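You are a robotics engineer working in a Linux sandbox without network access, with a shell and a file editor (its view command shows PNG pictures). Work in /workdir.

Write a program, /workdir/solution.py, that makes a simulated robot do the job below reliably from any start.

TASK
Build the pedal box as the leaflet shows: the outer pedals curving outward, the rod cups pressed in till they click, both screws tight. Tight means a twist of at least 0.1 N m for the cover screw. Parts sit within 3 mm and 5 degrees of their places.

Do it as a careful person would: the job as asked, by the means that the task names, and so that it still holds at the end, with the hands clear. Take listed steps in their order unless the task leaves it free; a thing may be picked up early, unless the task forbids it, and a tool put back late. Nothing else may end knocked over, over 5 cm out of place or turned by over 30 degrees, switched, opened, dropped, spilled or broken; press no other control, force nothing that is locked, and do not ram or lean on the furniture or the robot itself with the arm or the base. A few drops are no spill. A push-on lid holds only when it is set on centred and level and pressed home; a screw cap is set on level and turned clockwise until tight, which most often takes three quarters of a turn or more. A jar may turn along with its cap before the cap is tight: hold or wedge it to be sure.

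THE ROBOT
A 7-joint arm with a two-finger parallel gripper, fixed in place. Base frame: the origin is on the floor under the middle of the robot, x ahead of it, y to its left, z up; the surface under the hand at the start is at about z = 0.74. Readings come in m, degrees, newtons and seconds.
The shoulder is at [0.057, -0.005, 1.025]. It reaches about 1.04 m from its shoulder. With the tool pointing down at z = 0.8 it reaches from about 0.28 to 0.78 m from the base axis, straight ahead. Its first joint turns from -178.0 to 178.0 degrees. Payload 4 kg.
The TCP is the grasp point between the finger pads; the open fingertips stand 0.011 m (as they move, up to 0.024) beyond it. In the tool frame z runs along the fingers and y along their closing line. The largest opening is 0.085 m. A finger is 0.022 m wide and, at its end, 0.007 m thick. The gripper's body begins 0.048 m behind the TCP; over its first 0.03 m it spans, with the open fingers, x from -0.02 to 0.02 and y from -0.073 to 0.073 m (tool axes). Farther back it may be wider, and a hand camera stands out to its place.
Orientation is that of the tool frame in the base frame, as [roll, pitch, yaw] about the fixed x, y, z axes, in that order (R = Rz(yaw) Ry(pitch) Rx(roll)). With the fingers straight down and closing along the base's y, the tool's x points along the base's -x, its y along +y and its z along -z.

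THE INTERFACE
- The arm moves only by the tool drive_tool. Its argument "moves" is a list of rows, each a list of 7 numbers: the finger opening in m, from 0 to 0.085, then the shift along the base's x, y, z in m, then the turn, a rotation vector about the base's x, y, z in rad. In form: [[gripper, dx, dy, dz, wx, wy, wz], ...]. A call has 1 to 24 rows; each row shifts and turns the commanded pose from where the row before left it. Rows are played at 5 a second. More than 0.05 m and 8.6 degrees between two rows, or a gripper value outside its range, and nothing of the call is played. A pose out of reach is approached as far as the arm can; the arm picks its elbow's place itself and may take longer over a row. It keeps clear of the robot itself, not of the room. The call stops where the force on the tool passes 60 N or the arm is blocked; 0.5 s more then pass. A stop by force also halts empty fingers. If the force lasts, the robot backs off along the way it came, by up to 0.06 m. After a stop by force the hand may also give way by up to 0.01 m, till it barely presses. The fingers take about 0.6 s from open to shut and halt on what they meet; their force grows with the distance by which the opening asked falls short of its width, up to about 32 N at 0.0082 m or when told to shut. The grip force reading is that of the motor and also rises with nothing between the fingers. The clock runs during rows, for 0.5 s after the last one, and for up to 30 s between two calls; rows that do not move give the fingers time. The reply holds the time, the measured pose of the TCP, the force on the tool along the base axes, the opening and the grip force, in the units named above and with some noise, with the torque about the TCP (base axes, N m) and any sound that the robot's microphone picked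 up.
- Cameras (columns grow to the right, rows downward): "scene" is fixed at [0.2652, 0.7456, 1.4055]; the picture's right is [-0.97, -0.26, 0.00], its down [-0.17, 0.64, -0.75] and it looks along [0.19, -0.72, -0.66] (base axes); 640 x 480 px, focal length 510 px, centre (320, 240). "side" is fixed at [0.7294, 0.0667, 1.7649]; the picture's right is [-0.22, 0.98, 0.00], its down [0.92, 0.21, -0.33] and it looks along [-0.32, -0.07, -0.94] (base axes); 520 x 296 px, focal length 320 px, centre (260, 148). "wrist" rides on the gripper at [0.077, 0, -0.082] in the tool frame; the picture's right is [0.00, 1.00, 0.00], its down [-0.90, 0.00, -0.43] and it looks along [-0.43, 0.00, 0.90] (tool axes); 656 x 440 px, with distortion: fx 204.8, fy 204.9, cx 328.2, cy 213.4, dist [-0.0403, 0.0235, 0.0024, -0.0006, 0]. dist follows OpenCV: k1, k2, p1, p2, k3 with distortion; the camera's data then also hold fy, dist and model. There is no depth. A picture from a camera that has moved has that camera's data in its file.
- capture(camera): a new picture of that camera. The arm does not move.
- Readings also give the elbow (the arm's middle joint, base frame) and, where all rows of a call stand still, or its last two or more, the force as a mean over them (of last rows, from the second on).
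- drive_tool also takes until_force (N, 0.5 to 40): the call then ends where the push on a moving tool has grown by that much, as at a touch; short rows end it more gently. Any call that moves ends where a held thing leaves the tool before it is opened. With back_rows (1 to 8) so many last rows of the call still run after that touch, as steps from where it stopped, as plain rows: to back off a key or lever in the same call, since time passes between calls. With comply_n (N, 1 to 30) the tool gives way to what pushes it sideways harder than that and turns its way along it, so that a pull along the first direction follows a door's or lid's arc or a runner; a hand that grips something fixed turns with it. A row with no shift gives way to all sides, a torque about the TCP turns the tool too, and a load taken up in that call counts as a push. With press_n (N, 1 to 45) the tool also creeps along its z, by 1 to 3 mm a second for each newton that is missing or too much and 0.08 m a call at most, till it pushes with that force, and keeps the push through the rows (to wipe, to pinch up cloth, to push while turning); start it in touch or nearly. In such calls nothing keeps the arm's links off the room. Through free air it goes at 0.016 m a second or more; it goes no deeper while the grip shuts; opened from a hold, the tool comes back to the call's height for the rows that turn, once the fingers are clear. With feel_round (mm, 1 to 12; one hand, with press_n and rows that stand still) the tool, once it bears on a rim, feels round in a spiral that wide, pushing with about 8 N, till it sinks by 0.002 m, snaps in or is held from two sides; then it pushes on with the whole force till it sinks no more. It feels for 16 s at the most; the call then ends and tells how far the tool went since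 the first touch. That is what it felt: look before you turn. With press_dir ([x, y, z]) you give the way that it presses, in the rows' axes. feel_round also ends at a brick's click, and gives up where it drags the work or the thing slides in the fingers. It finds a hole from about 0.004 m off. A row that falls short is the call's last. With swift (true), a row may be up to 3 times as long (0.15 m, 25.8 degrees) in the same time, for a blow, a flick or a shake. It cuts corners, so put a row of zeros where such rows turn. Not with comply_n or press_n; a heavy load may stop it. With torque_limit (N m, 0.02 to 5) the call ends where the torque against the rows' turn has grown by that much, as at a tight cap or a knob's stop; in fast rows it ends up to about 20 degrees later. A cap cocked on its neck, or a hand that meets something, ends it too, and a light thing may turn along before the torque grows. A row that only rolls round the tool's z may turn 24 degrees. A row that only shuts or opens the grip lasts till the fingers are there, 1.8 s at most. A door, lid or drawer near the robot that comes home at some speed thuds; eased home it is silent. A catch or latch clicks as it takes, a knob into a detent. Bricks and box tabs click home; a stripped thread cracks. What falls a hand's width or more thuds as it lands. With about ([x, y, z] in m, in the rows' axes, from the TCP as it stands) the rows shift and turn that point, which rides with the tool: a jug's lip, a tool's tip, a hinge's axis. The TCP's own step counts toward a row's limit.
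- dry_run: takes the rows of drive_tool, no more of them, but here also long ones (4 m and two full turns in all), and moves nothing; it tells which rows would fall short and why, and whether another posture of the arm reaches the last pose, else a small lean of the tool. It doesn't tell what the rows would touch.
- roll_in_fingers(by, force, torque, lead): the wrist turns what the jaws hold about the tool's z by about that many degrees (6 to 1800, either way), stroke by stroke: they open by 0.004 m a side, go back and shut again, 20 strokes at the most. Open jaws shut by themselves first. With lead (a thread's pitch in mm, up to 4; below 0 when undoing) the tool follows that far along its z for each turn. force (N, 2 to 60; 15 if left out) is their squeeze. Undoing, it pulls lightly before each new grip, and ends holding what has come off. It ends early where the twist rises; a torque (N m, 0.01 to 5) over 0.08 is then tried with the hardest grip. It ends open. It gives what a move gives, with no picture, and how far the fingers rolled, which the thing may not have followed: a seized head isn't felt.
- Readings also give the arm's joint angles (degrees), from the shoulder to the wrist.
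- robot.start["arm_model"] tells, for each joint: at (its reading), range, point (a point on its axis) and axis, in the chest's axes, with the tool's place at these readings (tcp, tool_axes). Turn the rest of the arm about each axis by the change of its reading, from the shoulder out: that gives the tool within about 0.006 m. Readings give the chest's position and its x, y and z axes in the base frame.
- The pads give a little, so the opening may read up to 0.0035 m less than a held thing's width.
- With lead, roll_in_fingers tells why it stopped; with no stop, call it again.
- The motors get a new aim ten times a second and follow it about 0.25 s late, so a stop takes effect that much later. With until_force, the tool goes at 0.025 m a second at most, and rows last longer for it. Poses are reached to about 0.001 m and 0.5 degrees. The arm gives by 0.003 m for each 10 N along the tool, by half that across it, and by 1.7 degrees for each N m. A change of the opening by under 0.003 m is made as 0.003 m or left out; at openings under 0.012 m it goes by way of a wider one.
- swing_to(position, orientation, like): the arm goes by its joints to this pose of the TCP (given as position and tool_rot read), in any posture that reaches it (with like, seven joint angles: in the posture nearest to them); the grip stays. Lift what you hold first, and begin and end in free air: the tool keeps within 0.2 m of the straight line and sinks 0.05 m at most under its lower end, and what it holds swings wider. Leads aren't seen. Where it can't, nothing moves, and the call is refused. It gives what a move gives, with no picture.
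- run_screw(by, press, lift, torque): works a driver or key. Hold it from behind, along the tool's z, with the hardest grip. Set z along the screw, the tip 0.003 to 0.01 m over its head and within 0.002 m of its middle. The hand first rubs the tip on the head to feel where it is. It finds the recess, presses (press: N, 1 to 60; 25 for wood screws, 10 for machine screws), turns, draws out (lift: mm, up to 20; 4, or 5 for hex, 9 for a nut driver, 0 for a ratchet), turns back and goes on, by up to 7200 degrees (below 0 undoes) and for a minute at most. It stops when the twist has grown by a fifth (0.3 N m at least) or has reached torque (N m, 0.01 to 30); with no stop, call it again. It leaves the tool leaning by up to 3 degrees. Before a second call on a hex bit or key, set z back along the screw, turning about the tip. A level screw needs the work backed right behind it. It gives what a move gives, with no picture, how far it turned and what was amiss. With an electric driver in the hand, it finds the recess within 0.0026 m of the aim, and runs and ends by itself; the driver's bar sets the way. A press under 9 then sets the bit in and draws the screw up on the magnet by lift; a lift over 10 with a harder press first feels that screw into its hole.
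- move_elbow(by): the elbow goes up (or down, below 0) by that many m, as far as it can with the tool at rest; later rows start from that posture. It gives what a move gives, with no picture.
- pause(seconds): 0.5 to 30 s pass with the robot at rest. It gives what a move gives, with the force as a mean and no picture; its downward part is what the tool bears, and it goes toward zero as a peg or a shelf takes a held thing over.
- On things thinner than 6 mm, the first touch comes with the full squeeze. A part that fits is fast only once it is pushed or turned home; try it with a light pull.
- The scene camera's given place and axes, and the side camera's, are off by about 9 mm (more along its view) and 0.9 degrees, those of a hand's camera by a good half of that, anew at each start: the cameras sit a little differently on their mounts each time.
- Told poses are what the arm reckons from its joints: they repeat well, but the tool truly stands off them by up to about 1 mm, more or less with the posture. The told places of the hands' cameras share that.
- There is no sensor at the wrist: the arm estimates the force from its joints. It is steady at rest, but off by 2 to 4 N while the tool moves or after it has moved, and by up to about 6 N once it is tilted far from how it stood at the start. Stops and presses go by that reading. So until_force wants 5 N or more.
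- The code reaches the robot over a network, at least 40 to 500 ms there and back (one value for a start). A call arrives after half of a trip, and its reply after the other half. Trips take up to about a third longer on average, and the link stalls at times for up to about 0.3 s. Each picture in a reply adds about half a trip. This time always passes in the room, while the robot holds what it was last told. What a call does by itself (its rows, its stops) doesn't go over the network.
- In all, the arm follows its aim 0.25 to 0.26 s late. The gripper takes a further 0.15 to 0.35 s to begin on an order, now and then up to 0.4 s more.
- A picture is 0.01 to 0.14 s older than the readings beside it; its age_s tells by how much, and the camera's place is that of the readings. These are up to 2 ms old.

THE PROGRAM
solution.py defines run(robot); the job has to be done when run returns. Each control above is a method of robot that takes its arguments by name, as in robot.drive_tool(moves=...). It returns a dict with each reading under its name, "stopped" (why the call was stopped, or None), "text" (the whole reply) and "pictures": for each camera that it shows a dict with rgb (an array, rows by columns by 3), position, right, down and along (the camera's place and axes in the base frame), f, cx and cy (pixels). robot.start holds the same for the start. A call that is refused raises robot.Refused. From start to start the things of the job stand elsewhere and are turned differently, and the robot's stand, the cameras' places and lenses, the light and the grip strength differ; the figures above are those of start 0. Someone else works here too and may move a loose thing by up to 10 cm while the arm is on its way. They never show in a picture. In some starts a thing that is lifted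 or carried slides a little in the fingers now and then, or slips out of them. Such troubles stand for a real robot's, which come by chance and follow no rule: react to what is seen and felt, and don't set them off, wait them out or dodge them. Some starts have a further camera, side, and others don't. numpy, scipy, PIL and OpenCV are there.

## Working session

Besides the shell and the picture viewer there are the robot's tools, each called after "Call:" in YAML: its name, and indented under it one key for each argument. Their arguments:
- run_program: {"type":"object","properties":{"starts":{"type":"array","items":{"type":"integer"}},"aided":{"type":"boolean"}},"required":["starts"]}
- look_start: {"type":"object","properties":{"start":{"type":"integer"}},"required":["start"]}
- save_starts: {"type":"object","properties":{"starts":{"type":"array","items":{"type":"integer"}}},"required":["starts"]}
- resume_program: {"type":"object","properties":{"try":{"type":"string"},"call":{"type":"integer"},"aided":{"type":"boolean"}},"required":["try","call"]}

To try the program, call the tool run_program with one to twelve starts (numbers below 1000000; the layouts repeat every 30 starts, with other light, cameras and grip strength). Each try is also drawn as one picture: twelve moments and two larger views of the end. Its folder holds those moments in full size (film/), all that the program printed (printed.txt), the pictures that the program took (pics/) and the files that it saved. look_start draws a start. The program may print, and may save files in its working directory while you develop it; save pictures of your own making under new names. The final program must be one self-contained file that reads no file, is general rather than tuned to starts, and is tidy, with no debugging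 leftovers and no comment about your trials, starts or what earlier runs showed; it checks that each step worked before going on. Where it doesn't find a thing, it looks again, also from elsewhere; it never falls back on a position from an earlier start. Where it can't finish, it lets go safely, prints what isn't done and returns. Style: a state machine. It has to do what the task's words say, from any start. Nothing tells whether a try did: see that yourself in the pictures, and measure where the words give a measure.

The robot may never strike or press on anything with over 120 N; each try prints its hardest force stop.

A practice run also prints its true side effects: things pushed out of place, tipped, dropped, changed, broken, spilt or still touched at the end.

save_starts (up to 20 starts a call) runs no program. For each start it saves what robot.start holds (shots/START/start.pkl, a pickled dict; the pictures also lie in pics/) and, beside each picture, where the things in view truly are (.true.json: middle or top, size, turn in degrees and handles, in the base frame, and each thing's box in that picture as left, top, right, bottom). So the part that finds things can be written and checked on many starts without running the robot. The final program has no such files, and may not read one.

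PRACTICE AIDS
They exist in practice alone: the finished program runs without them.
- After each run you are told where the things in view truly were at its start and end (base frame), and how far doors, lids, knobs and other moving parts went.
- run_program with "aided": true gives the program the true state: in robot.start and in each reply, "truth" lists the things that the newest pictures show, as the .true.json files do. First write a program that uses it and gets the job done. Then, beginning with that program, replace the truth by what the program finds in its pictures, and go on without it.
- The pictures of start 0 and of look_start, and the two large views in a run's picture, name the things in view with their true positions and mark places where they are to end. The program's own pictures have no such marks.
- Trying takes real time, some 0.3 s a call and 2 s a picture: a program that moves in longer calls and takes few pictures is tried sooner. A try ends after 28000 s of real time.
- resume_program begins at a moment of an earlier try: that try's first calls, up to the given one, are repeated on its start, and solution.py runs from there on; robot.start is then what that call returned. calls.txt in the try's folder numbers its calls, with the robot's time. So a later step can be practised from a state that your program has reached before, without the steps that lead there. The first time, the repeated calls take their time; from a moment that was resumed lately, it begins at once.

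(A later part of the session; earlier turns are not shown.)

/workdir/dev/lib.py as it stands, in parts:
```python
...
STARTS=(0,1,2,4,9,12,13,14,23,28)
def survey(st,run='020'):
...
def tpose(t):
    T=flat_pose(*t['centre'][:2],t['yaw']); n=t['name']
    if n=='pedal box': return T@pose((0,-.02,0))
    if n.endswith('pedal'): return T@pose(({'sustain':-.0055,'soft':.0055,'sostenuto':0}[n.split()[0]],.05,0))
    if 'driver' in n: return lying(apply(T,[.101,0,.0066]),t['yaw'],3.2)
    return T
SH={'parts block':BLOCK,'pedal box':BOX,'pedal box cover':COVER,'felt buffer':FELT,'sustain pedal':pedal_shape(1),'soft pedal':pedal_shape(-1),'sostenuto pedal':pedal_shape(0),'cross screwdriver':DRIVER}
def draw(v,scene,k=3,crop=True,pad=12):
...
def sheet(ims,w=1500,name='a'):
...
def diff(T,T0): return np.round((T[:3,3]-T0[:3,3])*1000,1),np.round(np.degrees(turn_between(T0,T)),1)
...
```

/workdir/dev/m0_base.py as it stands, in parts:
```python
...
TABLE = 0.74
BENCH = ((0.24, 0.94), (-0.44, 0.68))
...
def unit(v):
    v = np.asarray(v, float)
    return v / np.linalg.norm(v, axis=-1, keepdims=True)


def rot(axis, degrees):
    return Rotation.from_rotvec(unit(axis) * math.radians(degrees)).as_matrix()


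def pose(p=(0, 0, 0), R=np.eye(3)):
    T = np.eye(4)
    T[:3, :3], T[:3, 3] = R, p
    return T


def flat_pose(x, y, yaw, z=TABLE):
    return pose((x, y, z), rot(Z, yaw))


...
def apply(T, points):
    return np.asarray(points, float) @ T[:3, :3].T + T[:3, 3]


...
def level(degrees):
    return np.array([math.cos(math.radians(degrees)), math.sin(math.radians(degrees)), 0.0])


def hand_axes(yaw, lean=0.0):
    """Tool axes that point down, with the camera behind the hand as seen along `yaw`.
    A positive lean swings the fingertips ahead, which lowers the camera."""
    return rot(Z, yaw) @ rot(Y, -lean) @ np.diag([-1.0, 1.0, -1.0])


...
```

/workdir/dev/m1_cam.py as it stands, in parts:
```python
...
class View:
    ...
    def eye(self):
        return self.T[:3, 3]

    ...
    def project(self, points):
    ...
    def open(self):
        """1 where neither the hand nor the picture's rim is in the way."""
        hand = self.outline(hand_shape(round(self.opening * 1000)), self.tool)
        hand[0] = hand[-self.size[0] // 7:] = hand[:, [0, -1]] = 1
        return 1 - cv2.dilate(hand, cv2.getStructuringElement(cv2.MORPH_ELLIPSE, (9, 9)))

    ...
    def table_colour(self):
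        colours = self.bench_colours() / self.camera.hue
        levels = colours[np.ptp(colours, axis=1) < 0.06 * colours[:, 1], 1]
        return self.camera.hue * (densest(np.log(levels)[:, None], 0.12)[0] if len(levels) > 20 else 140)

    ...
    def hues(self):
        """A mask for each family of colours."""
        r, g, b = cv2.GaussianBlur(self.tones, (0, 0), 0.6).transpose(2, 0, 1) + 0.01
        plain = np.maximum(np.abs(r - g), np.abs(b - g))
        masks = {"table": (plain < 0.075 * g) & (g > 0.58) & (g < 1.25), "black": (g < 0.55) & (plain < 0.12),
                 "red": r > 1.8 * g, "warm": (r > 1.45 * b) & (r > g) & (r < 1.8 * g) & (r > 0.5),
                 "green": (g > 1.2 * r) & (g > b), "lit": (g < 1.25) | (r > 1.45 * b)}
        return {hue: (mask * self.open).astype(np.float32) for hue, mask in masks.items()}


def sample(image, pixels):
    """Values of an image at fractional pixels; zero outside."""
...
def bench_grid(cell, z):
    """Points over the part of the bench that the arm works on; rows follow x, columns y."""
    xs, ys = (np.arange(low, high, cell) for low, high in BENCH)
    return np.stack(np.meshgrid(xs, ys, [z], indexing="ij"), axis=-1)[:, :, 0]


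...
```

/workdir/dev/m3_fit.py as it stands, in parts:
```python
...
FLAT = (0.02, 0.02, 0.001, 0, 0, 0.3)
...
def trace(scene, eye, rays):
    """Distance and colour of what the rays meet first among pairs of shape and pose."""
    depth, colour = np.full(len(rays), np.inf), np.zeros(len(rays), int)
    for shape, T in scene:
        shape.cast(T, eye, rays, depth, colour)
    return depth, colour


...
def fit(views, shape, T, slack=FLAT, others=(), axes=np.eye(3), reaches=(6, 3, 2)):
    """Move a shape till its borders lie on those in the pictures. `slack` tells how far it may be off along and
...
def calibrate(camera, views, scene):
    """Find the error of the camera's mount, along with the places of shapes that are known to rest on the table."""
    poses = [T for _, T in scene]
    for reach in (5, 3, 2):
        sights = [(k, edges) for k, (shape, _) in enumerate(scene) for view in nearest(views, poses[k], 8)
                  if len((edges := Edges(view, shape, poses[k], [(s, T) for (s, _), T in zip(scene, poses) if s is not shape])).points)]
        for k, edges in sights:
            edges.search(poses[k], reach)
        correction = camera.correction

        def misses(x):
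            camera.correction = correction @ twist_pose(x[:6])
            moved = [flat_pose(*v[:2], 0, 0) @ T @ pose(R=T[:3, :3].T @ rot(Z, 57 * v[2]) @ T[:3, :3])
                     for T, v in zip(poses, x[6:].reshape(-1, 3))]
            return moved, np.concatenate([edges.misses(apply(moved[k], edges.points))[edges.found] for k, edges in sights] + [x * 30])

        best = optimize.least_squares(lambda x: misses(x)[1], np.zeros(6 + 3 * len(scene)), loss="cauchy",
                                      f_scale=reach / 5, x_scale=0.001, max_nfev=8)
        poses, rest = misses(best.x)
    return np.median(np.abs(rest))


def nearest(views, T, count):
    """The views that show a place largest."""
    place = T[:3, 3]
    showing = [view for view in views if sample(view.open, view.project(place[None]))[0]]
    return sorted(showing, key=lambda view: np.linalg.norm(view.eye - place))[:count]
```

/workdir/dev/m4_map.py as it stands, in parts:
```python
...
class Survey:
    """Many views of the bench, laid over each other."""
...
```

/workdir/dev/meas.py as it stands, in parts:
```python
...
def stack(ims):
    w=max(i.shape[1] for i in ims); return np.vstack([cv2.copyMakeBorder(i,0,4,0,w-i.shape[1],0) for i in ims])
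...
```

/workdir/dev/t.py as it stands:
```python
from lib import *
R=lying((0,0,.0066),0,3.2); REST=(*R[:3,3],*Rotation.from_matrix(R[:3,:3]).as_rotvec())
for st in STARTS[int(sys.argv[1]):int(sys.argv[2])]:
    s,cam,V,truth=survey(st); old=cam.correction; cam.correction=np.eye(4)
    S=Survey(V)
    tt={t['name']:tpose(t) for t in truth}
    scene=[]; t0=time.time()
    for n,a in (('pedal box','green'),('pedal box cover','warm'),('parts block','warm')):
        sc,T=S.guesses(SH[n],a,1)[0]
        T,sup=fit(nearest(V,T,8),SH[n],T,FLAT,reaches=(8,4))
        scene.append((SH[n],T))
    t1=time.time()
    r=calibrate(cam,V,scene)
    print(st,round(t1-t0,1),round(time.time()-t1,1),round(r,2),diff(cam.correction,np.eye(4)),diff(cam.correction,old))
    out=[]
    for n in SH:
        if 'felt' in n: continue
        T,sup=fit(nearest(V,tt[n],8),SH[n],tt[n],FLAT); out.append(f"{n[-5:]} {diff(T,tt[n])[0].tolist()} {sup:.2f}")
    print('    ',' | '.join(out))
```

```bash
cd /workdir/dev && sed -i 's/^FLAT = .*/FLAT = (0.02, 0.02, 0, 0, 0, 0.3)/' m3_fit.py && sed -i 's/,SH\[n\],tt\[n\],FLAT)/,SH[n],tt[n],(.02,.02,.01,0,0,.3))/' t.py && sed -i "s/,('parts block','warm'))/)/" t.py && python t.py 0 10 | sed 's/np.float64//g;s/array//g' | tr -d '()'
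```

```text
0 1.9 0.8 0.48 [1.7, 2.3, 1.7], [-0.3,  0.1,  0.2] [-0.2, -0.1,  1.1], [ 0.1,  0. , -0. ]
     block [0.4, 2.1, 2.2] 0.67 | l box [0.2, -0.1, 0.5] 0.62 | cover [0.6, 0.1, -1.0] 0.78 | pedal [-0.4, 0.0, -1.2] 0.81 | pedal [-0.4, 0.4, -1.3] 0.81 | pedal [-0.8, -0.1, -0.6] 0.80 | river [1.6, 0.2, -1.4] 0.77
1 1.7 0.9 0.39 [ 0. , -2.8, -1. ], [0.3, 0.6, 0.1] [-0.7, -0.3,  0.8], [0. , 0.1, 0.1]
     block [-2.2, 2.9, 4.2] 0.79 | l box [0.3, 0.6, 0.9] 0.63 | cover [0.1, 0.6, -0.2] 0.81 | pedal [-2.0, 0.3, -0.2] 0.79 | pedal [-1.9, 0.5, -0.6] 0.78 | pedal [-2.0, 1.0, -0.1] 0.76 | river [1.4, 1.2, -0.9] 0.81
2 1.3 0.9 0.51 [-1.7,  1.4, -0.2], [-0.3, -0.2, -0.6] [-1.4, -0.1, -1.7], [-0.3,  0.3,  0.1]
     block [-1.6, -0.7, 1.4] 0.70 | l box [0.4, 0.1, -0.1] 0.58 | cover [1.2, -0.7, -0.7] 0.76 | pedal [-1.6, -0.2, -1.1] 0.68 | pedal [-0.1, 0.0, -0.3] 0.77 | pedal [-1.9, 0.2, -1.0] 0.74 | river [2.8, -0.3, -3.0] 0.70
4 1.9 0.9 0.42 [-1.8,  3.2,  4.7], [-0.4,  0.1, -0.7] [0.3, 0.3, 0.5], [ 0.1, -0. , -0.1]
     block [-1.5, 1.0, 2.5] 0.75 | l box [0.0, -0.3, 1.0] 0.69 | cover [-0.2, -0.2, -0.6] 0.85 | pedal [-2.2, -0.2, -0.5] 0.86 | pedal [-1.4, 0.7, -1.0] 0.84 | pedal [-1.4, 0.1, -0.4] 0.74 | river [1.0, 0.3, -1.3] 0.75
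9 1.5 0.9 0.39 [-5.1, -2.1, -5.1], [-0.1, -0.2, -0. ] [-0. , -0.1,  0.4], [0., 0., 0.]
     block [-1.5, 1.6, 3.5] 0.77 | l box [0.5, -1.1, 0.7] 0.61 | cover [1.2, -0.7, -0.5] 0.84 | pedal [-1.6, -0.9, -1.1] 0.79 | pedal [-0.7, -0.7, -1.5] 0.87 | pedal [-1.4, 0.1, -1.1] 0.81 | river [0.3, -0.6, -1.8] 0.77
12 1.7 1.2 0.44 [ 2.1, -2. ,  5. ], [-0.2,  0. , -0.3] [-0.1,  0.2,  0.4], [0. , 0.1, 0. ]
     block [-0.2, 1.5, 2.7] 0.71 | l box [0.4, 1.0, 0.6] 0.70 | cover [0.8, 1.1, -0.9] 0.88 | pedal [-0.8, 0.3, -0.4] 0.88 | pedal [-0.6, 1.3, -0.3] 0.81 | pedal [-0.7, 1.0, -0.5] 0.78 | river [0.9, 0.7, -1.1] 0.76
13 1.7 0.8 0.37 [ -3.9,  -0.4, -10.2], [-0.3,  0.5,  0.1] [-0.8, -0.6,  0.6], [-0. ,  0.1,  0. ]
     block [-0.1, -1.9, 2.6] 0.47 | l box [-0.2, -0.3, 0.5] 0.58 | cover [-0.2, -0.3, -0.6] 0.80 | pedal [-1.2, -0.7, -0.6] 0.73 | pedal [-1.4, 0.4, -0.8] 0.68 | pedal [-0.9, -0.2, -0.8] 0.78 | river [1.8, -0.2, -0.6] 0.73
14 1.3 0.9 0.56 [ 0.7, -0.9,  7.4], [ 0.5,  0.4, -0.1] [-1.3, -0.8,  0.7], [-0.2,  0.3,  0. ]
     block [-2.4, 1.1, 2.7] 0.74 | l box [0.0, -1.3, 0.6] 0.53 | cover [-0.0, -0.7, -0.5] 0.83 | pedal [-2.6, -1.4, -0.9] 0.66 | pedal [-0.2, -0.7, -0.5] 0.78 | pedal [-2.4, -1.2, -0.7] 0.72 | river [0.7, -0.6, -1.4] 0.67
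23 1.5 0.7 0.42 [-3.8, -0.8,  2.5], [-0.7,  0.4, -0.4] [-0.1, -1.2, -0. ], [-0.2,  0. , -0. ]
     block [-1.3, 0.4, 3.7] 0.56 | l box [0.6, 0.6, 0.7] 0.61 | cover [0.1, -0.0, -0.4] 0.81 | pedal [-1.8, -0.4, -0.7] 0.79 | pedal [-2.2, 0.1, -0.8] 0.71 | pedal [-1.7, -0.1, -0.9] 0.65 | river [1.1, 0.4, -1.8] 0.83
28 1.1 0.7 0.51 [-2.3, -0.6, -1.5], [-0.4, -0.3, -0.2] [ 0.6, -1.9, -0.1], [0. , 0.2, 0.2]
     block [1.0, 0.4, -0.5] 0.41 | l box [2.1, -2.2, 0.1] 0.45 | cover [1.5, -2.5, -0.1] 0.61 | pedal [0.2, -2.5, -1.4] 0.69 | pedal [0.4, -0.8, -2.0] 0.77 | pedal [1.1, -3.5, -0.2] 0.54 | river [5.0, 1.5, -8.4] 0.56
```

```bash
cd /workdir/dev && cat > t2.py <<'E'
from lib import *
s,cam,V,truth=survey(int(sys.argv[1]))
scene={t['name']:(SH[t['name']],tpose(t)) for t in truth if t['name'] in SH and 'felt' not in t['name']}
ims=[]
for n in ('pedal box','pedal box cover'):
    oth=[x for k,x in scene.items() if k!=n]
    T,sup=fit(V,*scene[n],FLAT,oth); print(diff(T,scene[n][1]),sup)
    ims+=[draw(v,[(scene[n][0],T)]+oth,k=2) for v in nearest(V,T,5)]
sheet(ims,1800)
E
python t2.py 28
```

```text
(array([ 0.2, -0.1,  0. ]), array([0. , 0. , 0.4])) 0.5534607870848007
(array([-0.2,  0.4,  0. ]), array([0. , 0. , 0.2])) 0.8344792523509302
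```

View /workdir/tmp/a.png

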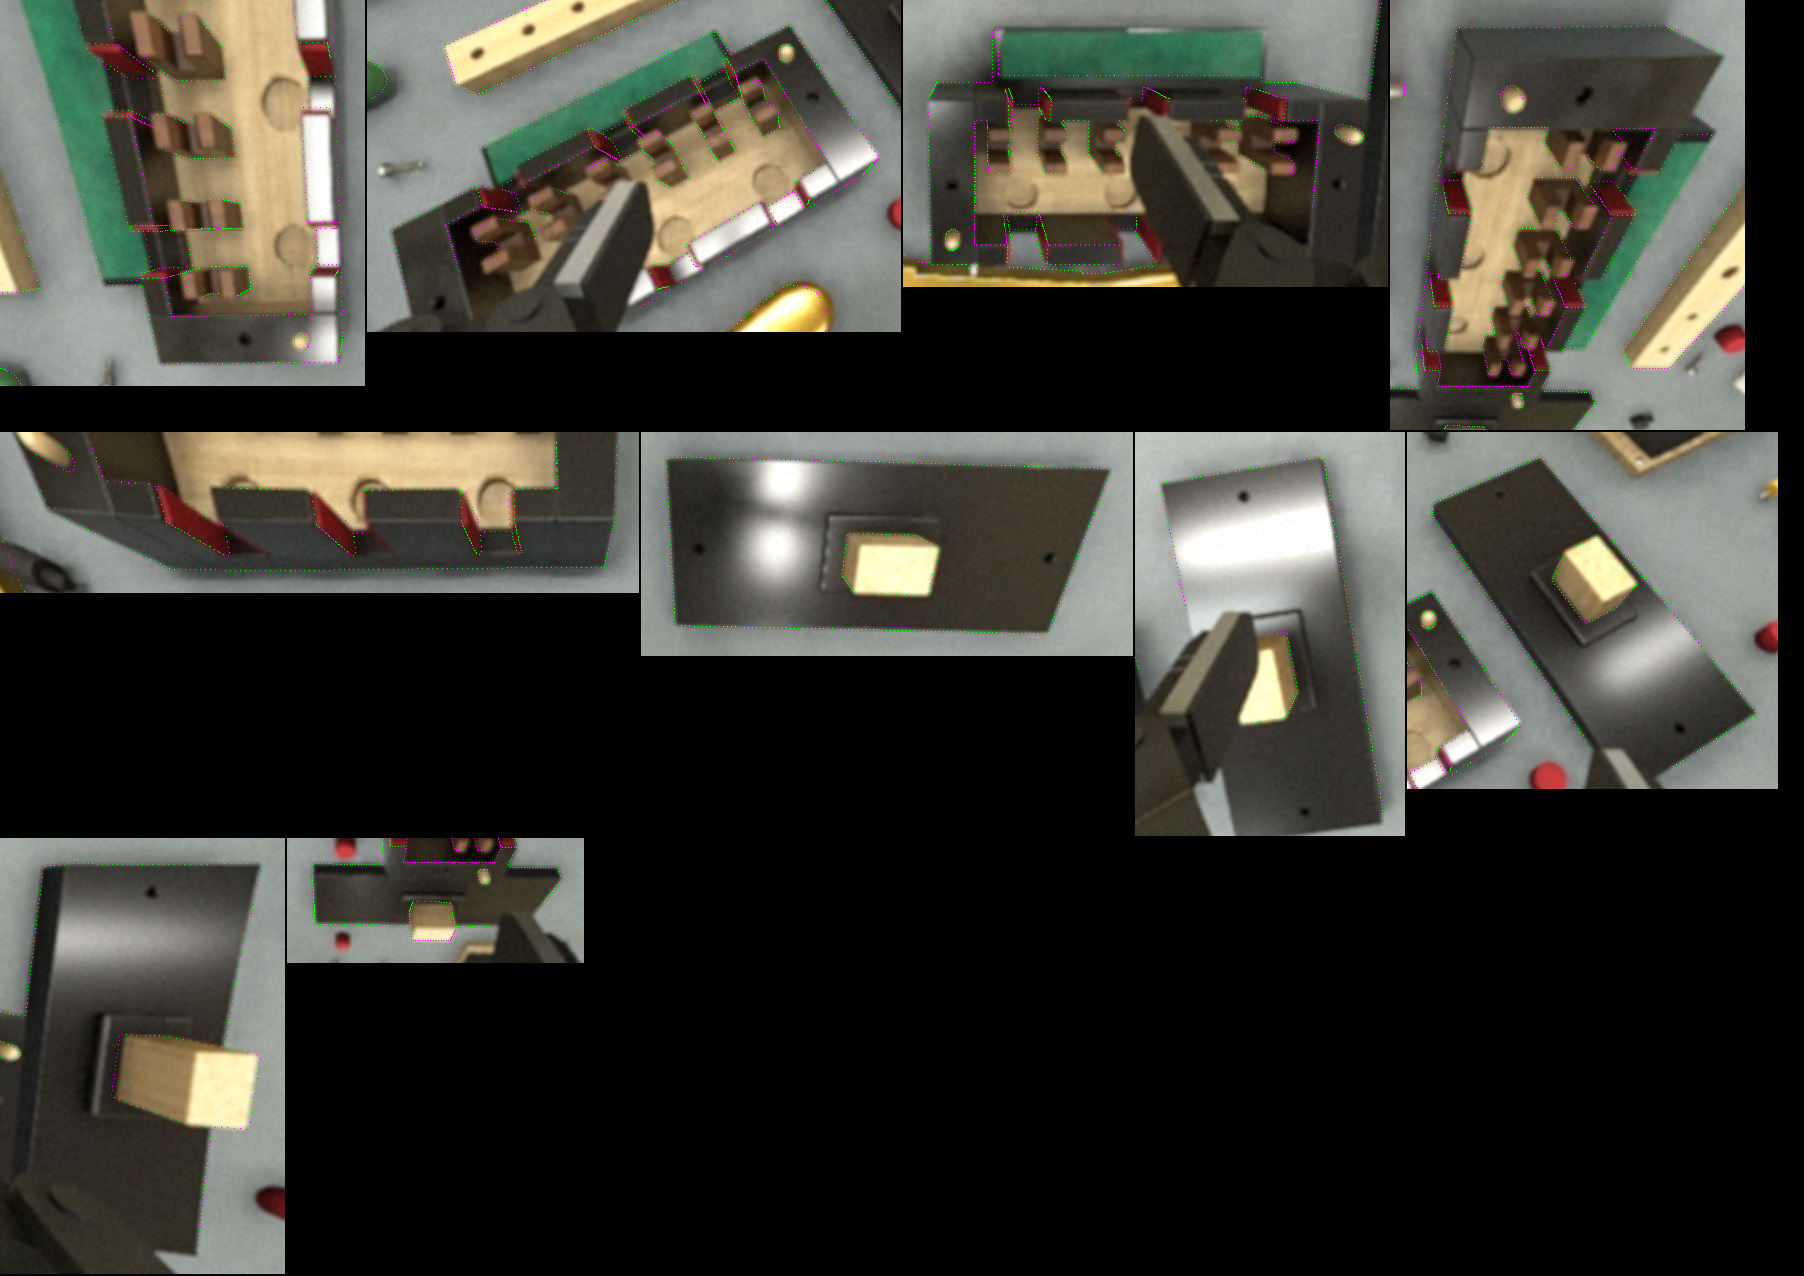

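```bash
cd /workdir/dev && sed -i 's/for view in nearest(views, poses\[k\], 8)/for view in views/; s/for reach in (5, 3, 2):/for reach in (6, 4, 3, 2):/' m3_fit.py && cat > t.py <<'E'
from lib import *
for st in STARTS[int(sys.argv[1]):int(sys.argv[2])]:
    s,cam,V,truth=survey(st); old=cam.correction; cam.correction=np.eye(4)
    tt={t['name']:tpose(t) for t in truth}
    scene=[]; t0=time.time()
    for n in ('pedal box','pedal box cover','sustain pedal','sostenuto pedal','soft pedal'):
        T,sup=fit(V,SH[n],tt[n]@flat_pose(.004,-.003,2,0),FLAT,reaches=(8,4))
        scene.append((SH[n],T))
    t1=time.time()
    r=calibrate(cam,V,scene)
    print(st,round(t1-t0,1),round(time.time()-t1,1),round(r,2),diff(cam.correction,np.eye(4)),diff(cam.correction,old))
    out=[]
    for n in SH:
        if 'felt' in n: continue
        T,sup=fit(nearest(V,tt[n],8),SH[n],tt[n],(.02,.02,.01,0,0,.3)); out.append(f"{n[-5:]} {diff(T,tt[n])[0].tolist()} {sup:.2f}")
    print('    ',' | '.join(out))
E
python t.py 0 10 | sed 's/np.float64//g;s/array//g' | tr -d '()'
```

```text
0 0.6 4.0 0.47 [2.3, 2.4, 1.1], [-0.3,  0. ,  0.2] [ 0.4, -0. ,  0.4], [-0., -0., -0.]
     block [0.2, 2.2, 3.2] 0.75 | l box [0.1, -0.2, 1.0] 0.62 | cover [0.3, -0.1, -0.6] 0.78 | pedal [-0.5, 0.0, -0.5] 0.81 | pedal [-0.6, 0.3, -0.3] 0.81 | pedal [-0.8, -0.2, -0.1] 0.79 | river [1.3, 0.1, -0.6] 0.77
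1 0.5 4.2 0.41 [ 0.4, -3.1, -1.2], [0.2, 0.5, 0. ] [-0.3, -0.6,  0.6], [-0.,  0.,  0.]
     block [-2.3, 3.4, 4.5] 0.78 | l box [0.3, 0.6, 1.0] 0.62 | cover [0.0, 0.7, -0.3] 0.81 | pedal [-2.2, 0.4, 0.2] 0.79 | pedal [-2.1, 0.5, -0.0] 0.79 | pedal [-2.1, 1.0, 0.1] 0.76 | river [1.3, 1.2, -0.8] 0.79
2 0.5 4.3 0.53 [-0.5,  2. , -0.7], [-0.2, -0.4, -0.6] [-0.2,  0.4, -2.2], [-0.2,  0.1,  0. ]
     block [-1.8, -1.1, 0.6] 0.76 | l box [0.5, -0.0, 0.3] 0.57 | cover [1.1, -0.6, -0.7] 0.77 | pedal [-1.0, 0.1, -0.6] 0.78 | pedal [0.0, 0.3, -0.3] 0.81 | pedal [-1.6, 0.4, -0.7] 0.81 | river [2.5, -0.1, -2.0] 0.70
4 0.5 4.1 0.42 [-1.9,  2.6,  4.5], [-0.5,  0.1, -0.6] [ 0.2, -0.4,  0.2], [-0.1, -0. , -0. ]
     block [-1.6, 1.0, 2.6] 0.74 | l box [0.0, -0.3, 1.1] 0.68 | cover [-0.3, -0.2, -0.5] 0.85 | pedal [-2.4, -0.4, 0.0] 0.87 | pedal [-1.1, 0.6, -0.4] 0.81 | pedal [-1.5, 0.1, -0.3] 0.75 | river [1.1, 0.3, -0.9] 0.75
9 0.5 4.5 0.4 [-4.4, -2.2, -5.5], [-0.2, -0.3, -0.1] [ 0.7, -0.2,  0. ], [-0. , -0.1, -0. ]
     block [2.8, 2.0, -0.8] 0.69 | l box [0.4, -1.1, 0.9] 0.61 | cover [1.0, -0.6, -0.5] 0.84 | pedal [-1.9, -0.7, -0.3] 0.79 | pedal [-0.7, -0.6, -0.2] 0.88 | pedal [-1.5, 0.3, -0.5] 0.82 | river [-0.0, -0.5, -1.3] 0.78
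12 0.5 3.7 0.41 [ 2.4, -2.1,  4.8], [-0.2, -0. , -0.3] [0.2, 0.2, 0.2], [ 0., -0., -0.]
     block [-0.2, 1.6, 2.9] 0.73 | l box [0.4, 1.1, 0.7] 0.70 | cover [0.7, 1.2, -0.7] 0.88 | pedal [-1.0, 0.4, -0.0] 0.88 | pedal [-0.7, 1.2, 0.1] 0.81 | pedal [-0.8, 1.0, -0.1] 0.79 | river [0.8, 0.8, -0.9] 0.76
13 0.5 3.7 0.4 [ -3.3,  -0.1, -10.6], [-0.2,  0.4,  0.1] [-0.2, -0.2,  0.1], [-0., -0.,  0.]
     block [0.0, -2.1, 3.0] 0.47 | l box [-0.4, -0.3, 0.6] 0.58 | cover [-0.3, -0.4, -0.6] 0.79 | pedal [-1.3, -0.6, -0.0] 0.76 | pedal [-1.5, 0.5, 0.0] 0.72 | pedal [-0.9, -0.1, -0.3] 0.79 | river [1.3, -0.2, -0.2] 0.77
14 0.6 5.0 0.55 [ 1.2, -1.1,  6.9], [ 0.6,  0.2, -0.1] [-0.7, -1. ,  0.2], [-0.1,  0.1,  0. ]
     block [-1.9, 0.3, 1.8] 0.68 | l box [0.4, -0.9, 0.9] 0.53 | cover [0.2, -0.3, -0.6] 0.78 | pedal [-1.9, -1.0, -0.3] 0.82 | pedal [0.2, -0.4, 0.1] 0.82 | pedal [-2.0, -0.8, -0.3] 0.82 | river [1.6, -0.5, -1.2] 0.70
23 0.6 4.9 0.44 [-3.4, -0.3,  2.4], [-0.6,  0.3, -0.5] [ 0.4, -0.7, -0.1], [-0.2, -0.1, -0. ]
     block [-1.3, 0.3, 3.9] 0.56 | l box [0.6, 0.6, 1.1] 0.61 | cover [0.0, 0.1, -0.3] 0.82 | pedal [-1.9, -0.4, -0.4] 0.81 | pedal [-2.1, 0.2, -0.4] 0.75 | pedal [-1.8, -0.0, -0.6] 0.68 | river [1.0, 0.4, -1.6] 0.82
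28 0.6 4.6 0.42 [-3.4,  1.1, -1.5], [-0.5, -0.5, -0.3] [-0.4, -0.3, -0.1], [-0.1,  0.1,  0. ]
     block [-1.4, 0.7, 1.8] 0.51 | l box [0.1, -0.1, 0.5] 0.56 | cover [-0.1, 0.3, -0.3] 0.86 | pedal [-1.9, -0.4, -0.4] 0.73 | pedal [-1.9, 0.6, -0.2] 0.78 | pedal [-1.0, -1.1, -0.1] 0.74 | river [-0.8, 0.5, -0.2] 0.75
```

```bash
cd /workdir/dev && python - <<'E'
s=open('m1_cam.py').read()
s=s.replace('''        masks = {''','''        speck = np.abs(r - cv2.medianBlur(self.rgb[..., 0], 21) / self.table_colour[0]) > 0.11
        masks = {"speck": speck, ''')
open('m1_cam.py','w').write(s)
E
cat > mkcal.py <<'E'
from lib import *
for st in STARTS:
    s,cam,V,truth=survey(st); cam.correction=np.eye(4)
    tt={t['name']:tpose(t) for t in truth}
    scene=[(SH[n],fit(V,SH[n],tt[n],FLAT,reaches=(8,4))[0]) for n in ('pedal box','pedal box cover','sustain pedal','sostenuto pedal','soft pedal')]
    calibrate(cam,V,scene); pickle.dump((cam.correction,cam.hue),open(f'../runs/020_start{st}/cal.pkl','wb'))
E
python mkcal.py; cat > t.py <<'E'
from lib import *
ims=[]
for st in STARTS[int(sys.argv[1]):int(sys.argv[2])]:
    s,cam,V,truth=survey(st); S=Survey(V)
    L=S.layers[0]
    im=np.dstack([L['speck'],L['speck'],np.maximum(L['speck'],(L['table']<.3)*.6)]).clip(0,1)*255
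    im=im.astype(np.uint8).copy()
    for t in truth:
        if t['name']=='cover screw':
            c=(np.array(t['centre'][:2])-S.origin)/S.CELL; cv2.circle(im,(int(c[1]),int(c[0])),14,(0,255,0))
    ims.append(im[::-1,::-1])
sheet(ims,w=1700)
E
python t.py 0 9
```

```text
(no output)
```

View /workdir/tmp/a.png

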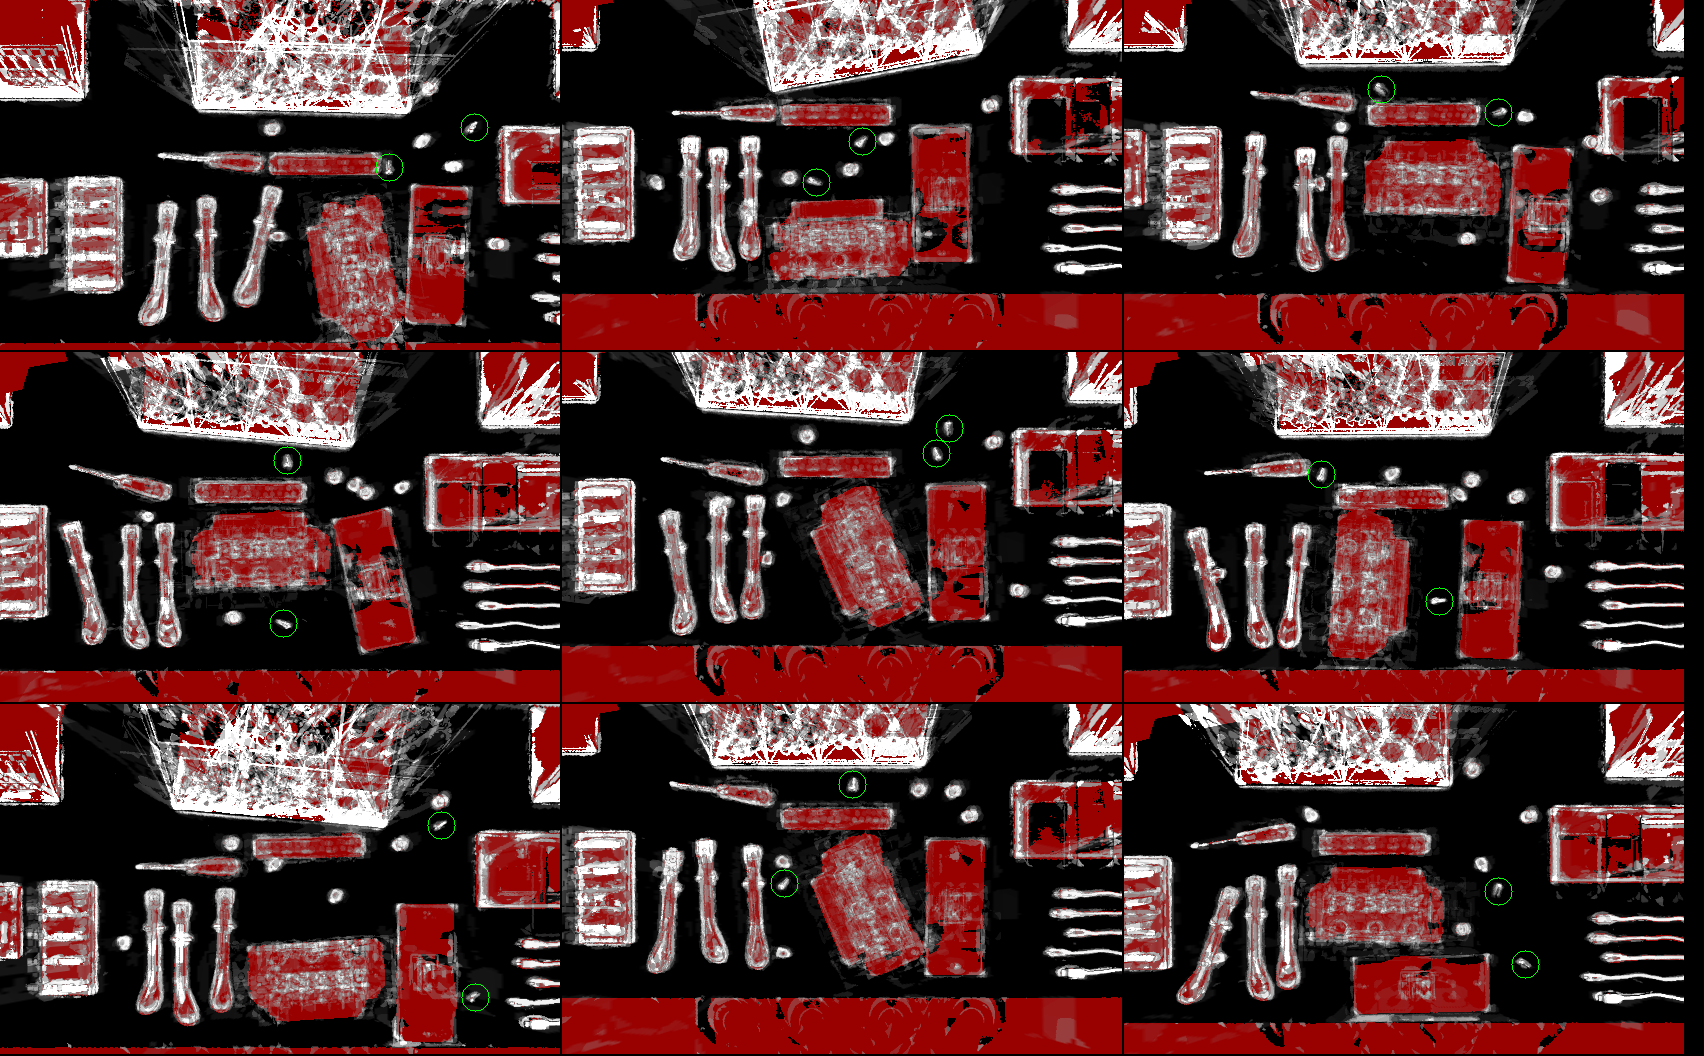

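```bash
cd /workdir/dev && python - <<'E'
s=open('m0_base.py').read()
s=s.replace('''def hand_axes(''','''def axis_pose(p, yaw, pitch):
    """Pose whose z points along `yaw`, raised by `pitch` from level, and whose y is level."""
    return pose(p, rot(Z, yaw) @ rot(Y, 90 - pitch))


def hand_axes(''')
open('m0_base.py','w').write(s)
E
cat > m4_map.py <<'E'


# ---------------------------------------------------------------- finding things on the bench

FAMILY = {"black": "black", "grey": "black", "red": "red", "gold": "warm", "wood": "warm", "brown": "warm",
          "green": "green", "lime": "green"}
LAYERS = np.array([0.004, 0.014, 0.022, 0.055])
CELL = 0.002
CORNER = np.array(BENCH)[:, 0]


def lattice(low, high):
    return np.stack(np.meshgrid(*(np.arange(a, b + 1e-6, CELL) for a, b in zip(low, high)), indexing="ij"), axis=-1)


def some(points):
    return np.random.default_rng(0).permutation(points)[:150]


def gather(field, cells, offsets):
    """The mean of a field over the offsets from each cell."""
    pad = int(np.abs(offsets).max() / CELL) + 1
    padded = np.pad(field, pad)
    strides = np.array(padded.strides) // padded.itemsize
    return padded.ravel()[((cells + pad) @ strides)[:, None] + (offsets / CELL).round().astype(int) @ strides].mean(axis=1)


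def disc(radius):
    return cv2.getStructuringElement(cv2.MORPH_ELLIPSE, (2 * radius + 1,) * 2)


def relief(scene, cell):
    """Heights over the table of pairs of shape and pose, on the grid of the bench."""
    heights = np.zeros(bench_grid(cell, 0).shape[:2], np.float32)
    for corners in sorted((apply(T, solid.corners) for shape, T in scene for solid in shape.solids), key=lambda c: c[:, 2].max()):
        outline = ((corners[:, :2] - CORNER)[:, ::-1] / cell * 16).round().astype(np.int32)
        cv2.fillConvexPoly(heights, cv2.convexHull(outline), corners[:, 2].max() - TABLE, shift=4)
    return heights


class Survey:
    """Many views of the bench laid over each other, leaving out what the things in `known` cover."""

    def __init__(self, views, known=()):
        self.views = views
        self.masks = []
        for view in views:
            covered = sum((view.outline(*thing) for thing in known), np.zeros(view.size, np.uint8))
            self.masks.append({name: mask * (cv2.dilate(covered, disc(2)) == 0) for name, mask in view.hues.items()})

    def shares(self, points, *families):
        """For each family of colours, the share of the views that see it at the points."""
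        sums = 0
        for view, masks in zip(self.views, self.masks):
            rays, pixels = points - view.eye, view.project(points)
            steep = (rays[..., 2] ** 2 / (rays ** 2).sum(axis=-1)).astype(np.float32)
            sums = sums + np.array([sample(masks[name], pixels) for name in ("lit", *families)]) * steep
        return sums[1:] / (sums[0] + 0.1)

    @cached_property
    def layers(self):
        families = ("black", "red", "warm", "green", "speck", "table")
        return [dict(zip(families, self.shares(bench_grid(CELL, TABLE + z), *families))) for z in LAYERS]

    def flat_guesses(self, shape, rest, anchor, taken, count):
        """Poses on the table at which a shape's patches of colour match best; `anchor` is one of their families."""
        corners = apply(rest, shape.corners)
        grid = lattice((*corners.min(axis=0)[:2] - 0.012, 0), (*corners.max(axis=0)[:2] + 0.012, 0))[:, :, 0]
        depth, colour = (v.reshape(grid.shape[:2]) for v in trace([(shape, rest)], 50 * Z, unit(grid.reshape(-1, 3) - 50 * Z)))
        family = np.array([FAMILY.get(name, "") for name in COLOURS])[colour]
        layer = np.abs(np.maximum(50 - depth, 0)[..., None] - LAYERS).argmin(axis=-1)
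        patches = []
        for k, name in itertools.product(range(len(LAYERS)), ("black", "warm", "green")):
            patch = (family == name) & (layer == k)
            inner = grid[ndimage.binary_erosion(patch)]
            outer = grid[ndimage.binary_dilation(patch, iterations=4) & ~ndimage.binary_dilation(family == name)]
            if min(len(inner), len(outer)) > 40:
                patches.append((self.layers[k][name], some(inner), some(outer)))
                if name == anchor:
                    pivot = inner[np.linalg.norm(inner - inner.mean(axis=0), axis=1).argmin()]
                    cells = np.argwhere((self.layers[k][name] * ~taken)[::2, ::2] > 0.5) * 2
        yaws = np.arange(0, 360, 3)
        scores = np.array([np.mean([gather(field, cells, (inner - pivot) @ R.T) - gather(field, cells, (outer - pivot) @ R.T)
                                    for field, inner, outer in patches], axis=0) for R in (rot(Z, yaw)[:2] for yaw in yaws)])
        guesses = []
        while len(guesses) < count and scores.size and scores.max() > 0.15:
            i, j = np.unravel_index(scores.argmax(), scores.shape)
            guesses.append(flat_pose(*(CORNER + cells[j] * CELL), yaws[i]) @ pose(-pivot) @ rest)
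            scores[:, np.linalg.norm(cells - cells[j], axis=1) * CELL < 0.045] = 0
        return guesses

    def spots(self, family, layers, taken, count):
        """Places of the clearest small blobs of a family of colours."""
        fields = [self.layers[k][family] * ~taken for k in layers]
        score = np.max([cv2.GaussianBlur(f, (0, 0), 2) - 1.3 * cv2.GaussianBlur(f, (0, 0), 8) for f in fields], axis=0)
        cells = np.argwhere((score == cv2.dilate(score, disc(6))) & (score > 0.12))
        return CORNER + CELL * cells[np.argsort(-score[tuple(cells.T)])[:count]]

    def round_guess(self, shape, family, place, pitches, heights):
        """The pose near a place at which a round shape best fills the room that the views leave for it."""
        body = lattice(shape.corners.min(axis=0) - 0.005, shape.corners.max(axis=0) + 0.005).reshape(-1, 3)
        gap = np.min([(body @ solid.planes[:, :3].T + solid.planes[:, 3]).max(axis=1) for solid in shape.solids], axis=0)
        inner, outer = some(body[gap < 0]) - shape.middle, some(body[(gap > 0.001) & (gap < 0.004)]) - shape.middle
        room = lattice((*place - 0.028, TABLE - 0.004), (*place + 0.028, TABLE + 0.044))
        field = self.shares(room, family)[0].clip(0, 1) ** 3 * (room[..., 2] > TABLE)
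        cells = np.argwhere((np.linalg.norm(room[..., :2] - place, axis=-1) < 0.009)
                            & (room[..., 2] > TABLE + heights[0]) & (room[..., 2] < TABLE + heights[1]))
        turns = [axis_pose((0, 0, 0), yaw, pitch)[:3, :3] for pitch in pitches for yaw in range(0, 360 if abs(pitch) < 90 else 1, 15)]
        scores = np.array([gather(field, cells, inner @ R.T) - gather(field, cells, outer @ R.T) for R in turns])
        i, j = np.unravel_index(scores.argmax(), scores.shape)
        return pose(room[tuple(cells[j])] - turns[i] @ shape.middle, turns[i])
E
cat > t.py <<'E'
from lib import *
def rep(n,T,sup,truth,sh):
    c=apply(T,sh.middle); t=min([t for t in truth if t['name']==n],key=lambda t:np.linalg.norm(t['centre']-c))
    d=(c-t['centre'])*1000
    return f"{np.round(d).astype(int).tolist() if np.linalg.norm(d)<15 else 'x'} {np.degrees(np.arccos(T[2,2].clip(-1,1))):.0f}/{t['tilt']} {sup:.2f}"
for st in STARTS[int(sys.argv[1]):int(sys.argv[2])]:
    s,cam,V,truth=survey(st)
    scene={t['name']:(SH[t['name']],tpose(t)) for t in truth if t['name'] in SH and 'felt' not in t['name']}
    t0=time.time()
    S=Survey(V,[x for k,x in scene.items() if not k.endswith('pedal')]); S.layers
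    sc=list(scene.values()); print(st,round(time.time()-t0,1))
    for n,sh,fam,ly,cnt,pit,hs in (('felt buffer',FELT,'red',(1,),5,(90,0),(.007,.013)),('rod cup',CUP,'black',(1,2),6,range(-90,91,30),(.007,.026)),('cover screw',SCREW,'speck',(0,),6,(8,),(.003,.005))):
        t0=time.time()
        taken=cv2.dilate(relief([x for x in sc if n!='rod cup' or x[0] not in [SH[k] for k in SH if k.endswith('pedal')]],CELL),disc(1))>0
        out=[];new=[]
        for p in S.spots(fam,ly,taken,cnt):
            T=S.round_guess(sh,fam,p,pit,hs)
            near=[x for x in sc if np.linalg.norm(apply(x[1],x[0].middle)-T[:3,3])<x[0].radius+.05]
            T,sup=fit(nearest(V,T,6),sh,T,(.005,.005,.003,.3,.3,.3),near,reaches=(3,2,2))
            out.append(rep(n,T,sup,truth,sh))
            if out[-1][0]!='x': new.append((sh,T))
        sc+=new
        print('   ',n[:5],round(time.time()-t0,1),' | '.join(out))
E
python t.py 0 10
```

```text
0 1.5
    felt  0.2 [0, 1, -1] 96/0 0.65 | [1, 0, -1] 99/0 0.65 | [0, 0, 0] 86/0 0.69 | x 93/0 0.50 | x 85/0 0.18
    rod c 0.7 [0, 0, -1] 92/90 1.00 | [1, 0, -1] 92/90 0.99 | [0, 0, -1] 92/90 0.98 | x 83/90 0.19 | x 85/90 0.58 | x 36/90 0.14
    cover 0.3 x 65/82 0.49 | x 94/82 0.60 | x 95/82 0.42 | x 77/82 0.43 | x 88/82 0.61 | x 71/82 0.48
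1 1.6
    felt  0.3 [0, 1, -1] 87/0 0.55 | [0, 0, -1] 93/0 0.69 | [0, 0, 0] 1/0 0.89 | x 110/0 0.39 | x 111/0 0.40
    rod c 0.7 [3, 0, 0] 147/90 0.57 | [0, 1, -1] 91/90 0.99 | [-5, 7, 0] 101/90 0.64 | x 87/90 0.04 | x 87/90 0.25 | x 98/90 0.49
    cover 0.3 x 96/82 0.45 | x 90/82 0.48 | x 70/82 0.30 | x 76/82 0.24 | x 81/82 0.37 | x 82/82 0.44
2 1.2
    felt  0.3 [1, 0, 0] 91/0 0.57 | [0, -1, -1] 86/0 0.60 | [-1, -2, -4] 88/0 0.56 | x 106/0 0.37 | x 99/0 0.30
    rod c 0.7 [1, 1, -2] 177/180 0.88 | [1, -1, -1] 88/90 0.87 | [0, 0, -1] 91/90 0.86 | x 89/90 0.46 | x 119/90 0.03 | x 75/90 0.34
    cover 0.3 x 83/82 0.58 | x 89/82 0.41 | x 90/82 0.53 | x 79/82 0.37 | x 89/82 0.52 | x 82/82 0.32
4 1.3
    felt  0.3 [0, 0, -1] 3/0 0.98 | [0, 0, -2] 1/0 0.95 | [0, -1, -1] 91/0 0.64 | x 97/0 0.41 | x 86/0 0.47
    rod c 0.6 [0, 0, 0] 179/180 0.99 | [-4, 7, -1] 94/90 0.75 | [-7, 5, 0] 98/90 0.67 | x 100/90 0.47 | x 119/90 0.15 | x 87/90 0.38
    cover 0.3 x 104/82 0.49 | x 91/82 0.44 | x 74/82 0.42 | x 83/82 0.43 | x 81/82 0.53 | x 88/82 0.63
9 1.3
    felt  0.2 [1, 0, 0] 85/0 0.74 | [2, 0, -1] 96/0 0.77 | [0, -1, -1] 87/0 0.58 | x 99/0 0.47 | x 108/0 0.36
    rod c 0.7 [0, -4, -5] 7/90 0.74 | [0, 0, -1] 91/90 0.99 | [0, -1, -1] 90/90 0.97 | x 103/90 0.46 | x 146/90 0.12 | x 9/90 0.41
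    cover 0.3 x 64/82 0.48 | x 92/81 0.43 | x 85/81 0.46 | x 83/82 0.41 | x 102/82 0.43 | x 84/81 0.62
12 1.3
    felt  0.3 [1, 1, -2] 84/0 0.59 | [0, 1, -1] 82/0 0.67 | [1, 1, -1] 91/0 0.62 | x 74/0 0.30 | x 101/0 0.44
    rod c 0.6 [1, 0, -1] 89/90 0.99 | [1, 1, -1] 91/90 0.99 | [2, -3, -2] 127/119 0.62 | x 68/90 0.50 | x 146/90 0.19 | x 38/90 0.17
    cover 0.3 x 93/81 0.44 | x 91/82 0.48 | x 81/81 0.61 | x 83/82 0.46 | x 79/81 0.50 | x 85/81 0.39
13 1.3
    felt  0.3 [1, 0, -1] 95/0 0.65 | [0, 0, -1] 88/0 0.70 | [1, -1, -1] 96/0 0.72 | x 95/0 0.53 | x 102/0 0.11
    rod c 0.7 [0, 0, -1] 91/90 0.99 | [0, 0, -1] 90/90 0.98 | [5, -6, 0] 94/90 0.71 | x 104/90 0.53 | x 120/90 0.15 | x 93/90 0.22
    cover 0.3 x 100/82 0.42 | x 91/82 0.60 | x 90/82 0.57 | x 73/82 0.39 | x 92/82 0.59 | x 93/82 0.60
14 1.3
    felt  0.2 [0, 0, 0] 83/0 0.64 | [0, -1, -1] 94/0 0.60 | [0, -1, 0] 2/0 0.71 | x 111/0 0.43 | x 104/0 0.32
    rod c 0.8 [1, 1, -4] 21/90 0.80 | [0, -1, 0] 90/90 0.95 | [0, -1, -2] 89/90 0.91 | x 97/90 0.10 | x 102/90 0.47 | x 128/90 0.24
    cover 0.3 x 87/82 0.42 | x 66/82 0.48 | x 95/82 0.42 | x 82/82 0.44 | x 72/82 0.29 | x 90/82 0.58
23 1.3
    felt  0.3 [0, 0, 0] 87/0 0.59 | [0, 1, 0] 83/0 0.59 | [1, 1, -2] 98/0 0.59 | x 103/0 0.35 | x 92/0 0.41
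    rod c 0.6 [0, 0, -1] 93/90 0.99 | [1, 0, -1] 88/90 0.98 | [5, -4, -1] 108/117 0.61 | x 98/90 0.50 | x 151/90 0.13 | x 114/90 0.21
    cover 0.3 x 82/82 0.52 | x 87/82 0.39 | x 72/82 0.42 | x 88/82 0.42 | x 81/82 0.40 | x 84/82 0.34
28 1.3
    felt  0.3 [0, 0, 0] 91/0 0.60 | [0, 0, -1] 89/0 0.73 | [-1, 0, -1] 95/0 0.66 | x 114/0 0.41 | x 91/0 0.30
    rod c 0.7 [0, 0, -1] 89/89 0.97 | [-5, -4, 0] 124/90 0.56 | [0, 0, 0] 91/90 0.93 | x 119/90 0.11 | x 78/90 0.43 | x 86/90 0.16
    cover 0.3 x 96/82 0.45 | x 84/82 0.50 | x 78/82 0.49 | x 79/82 0.44 | x 78/82 0.51 | x 105/82 0.71
```

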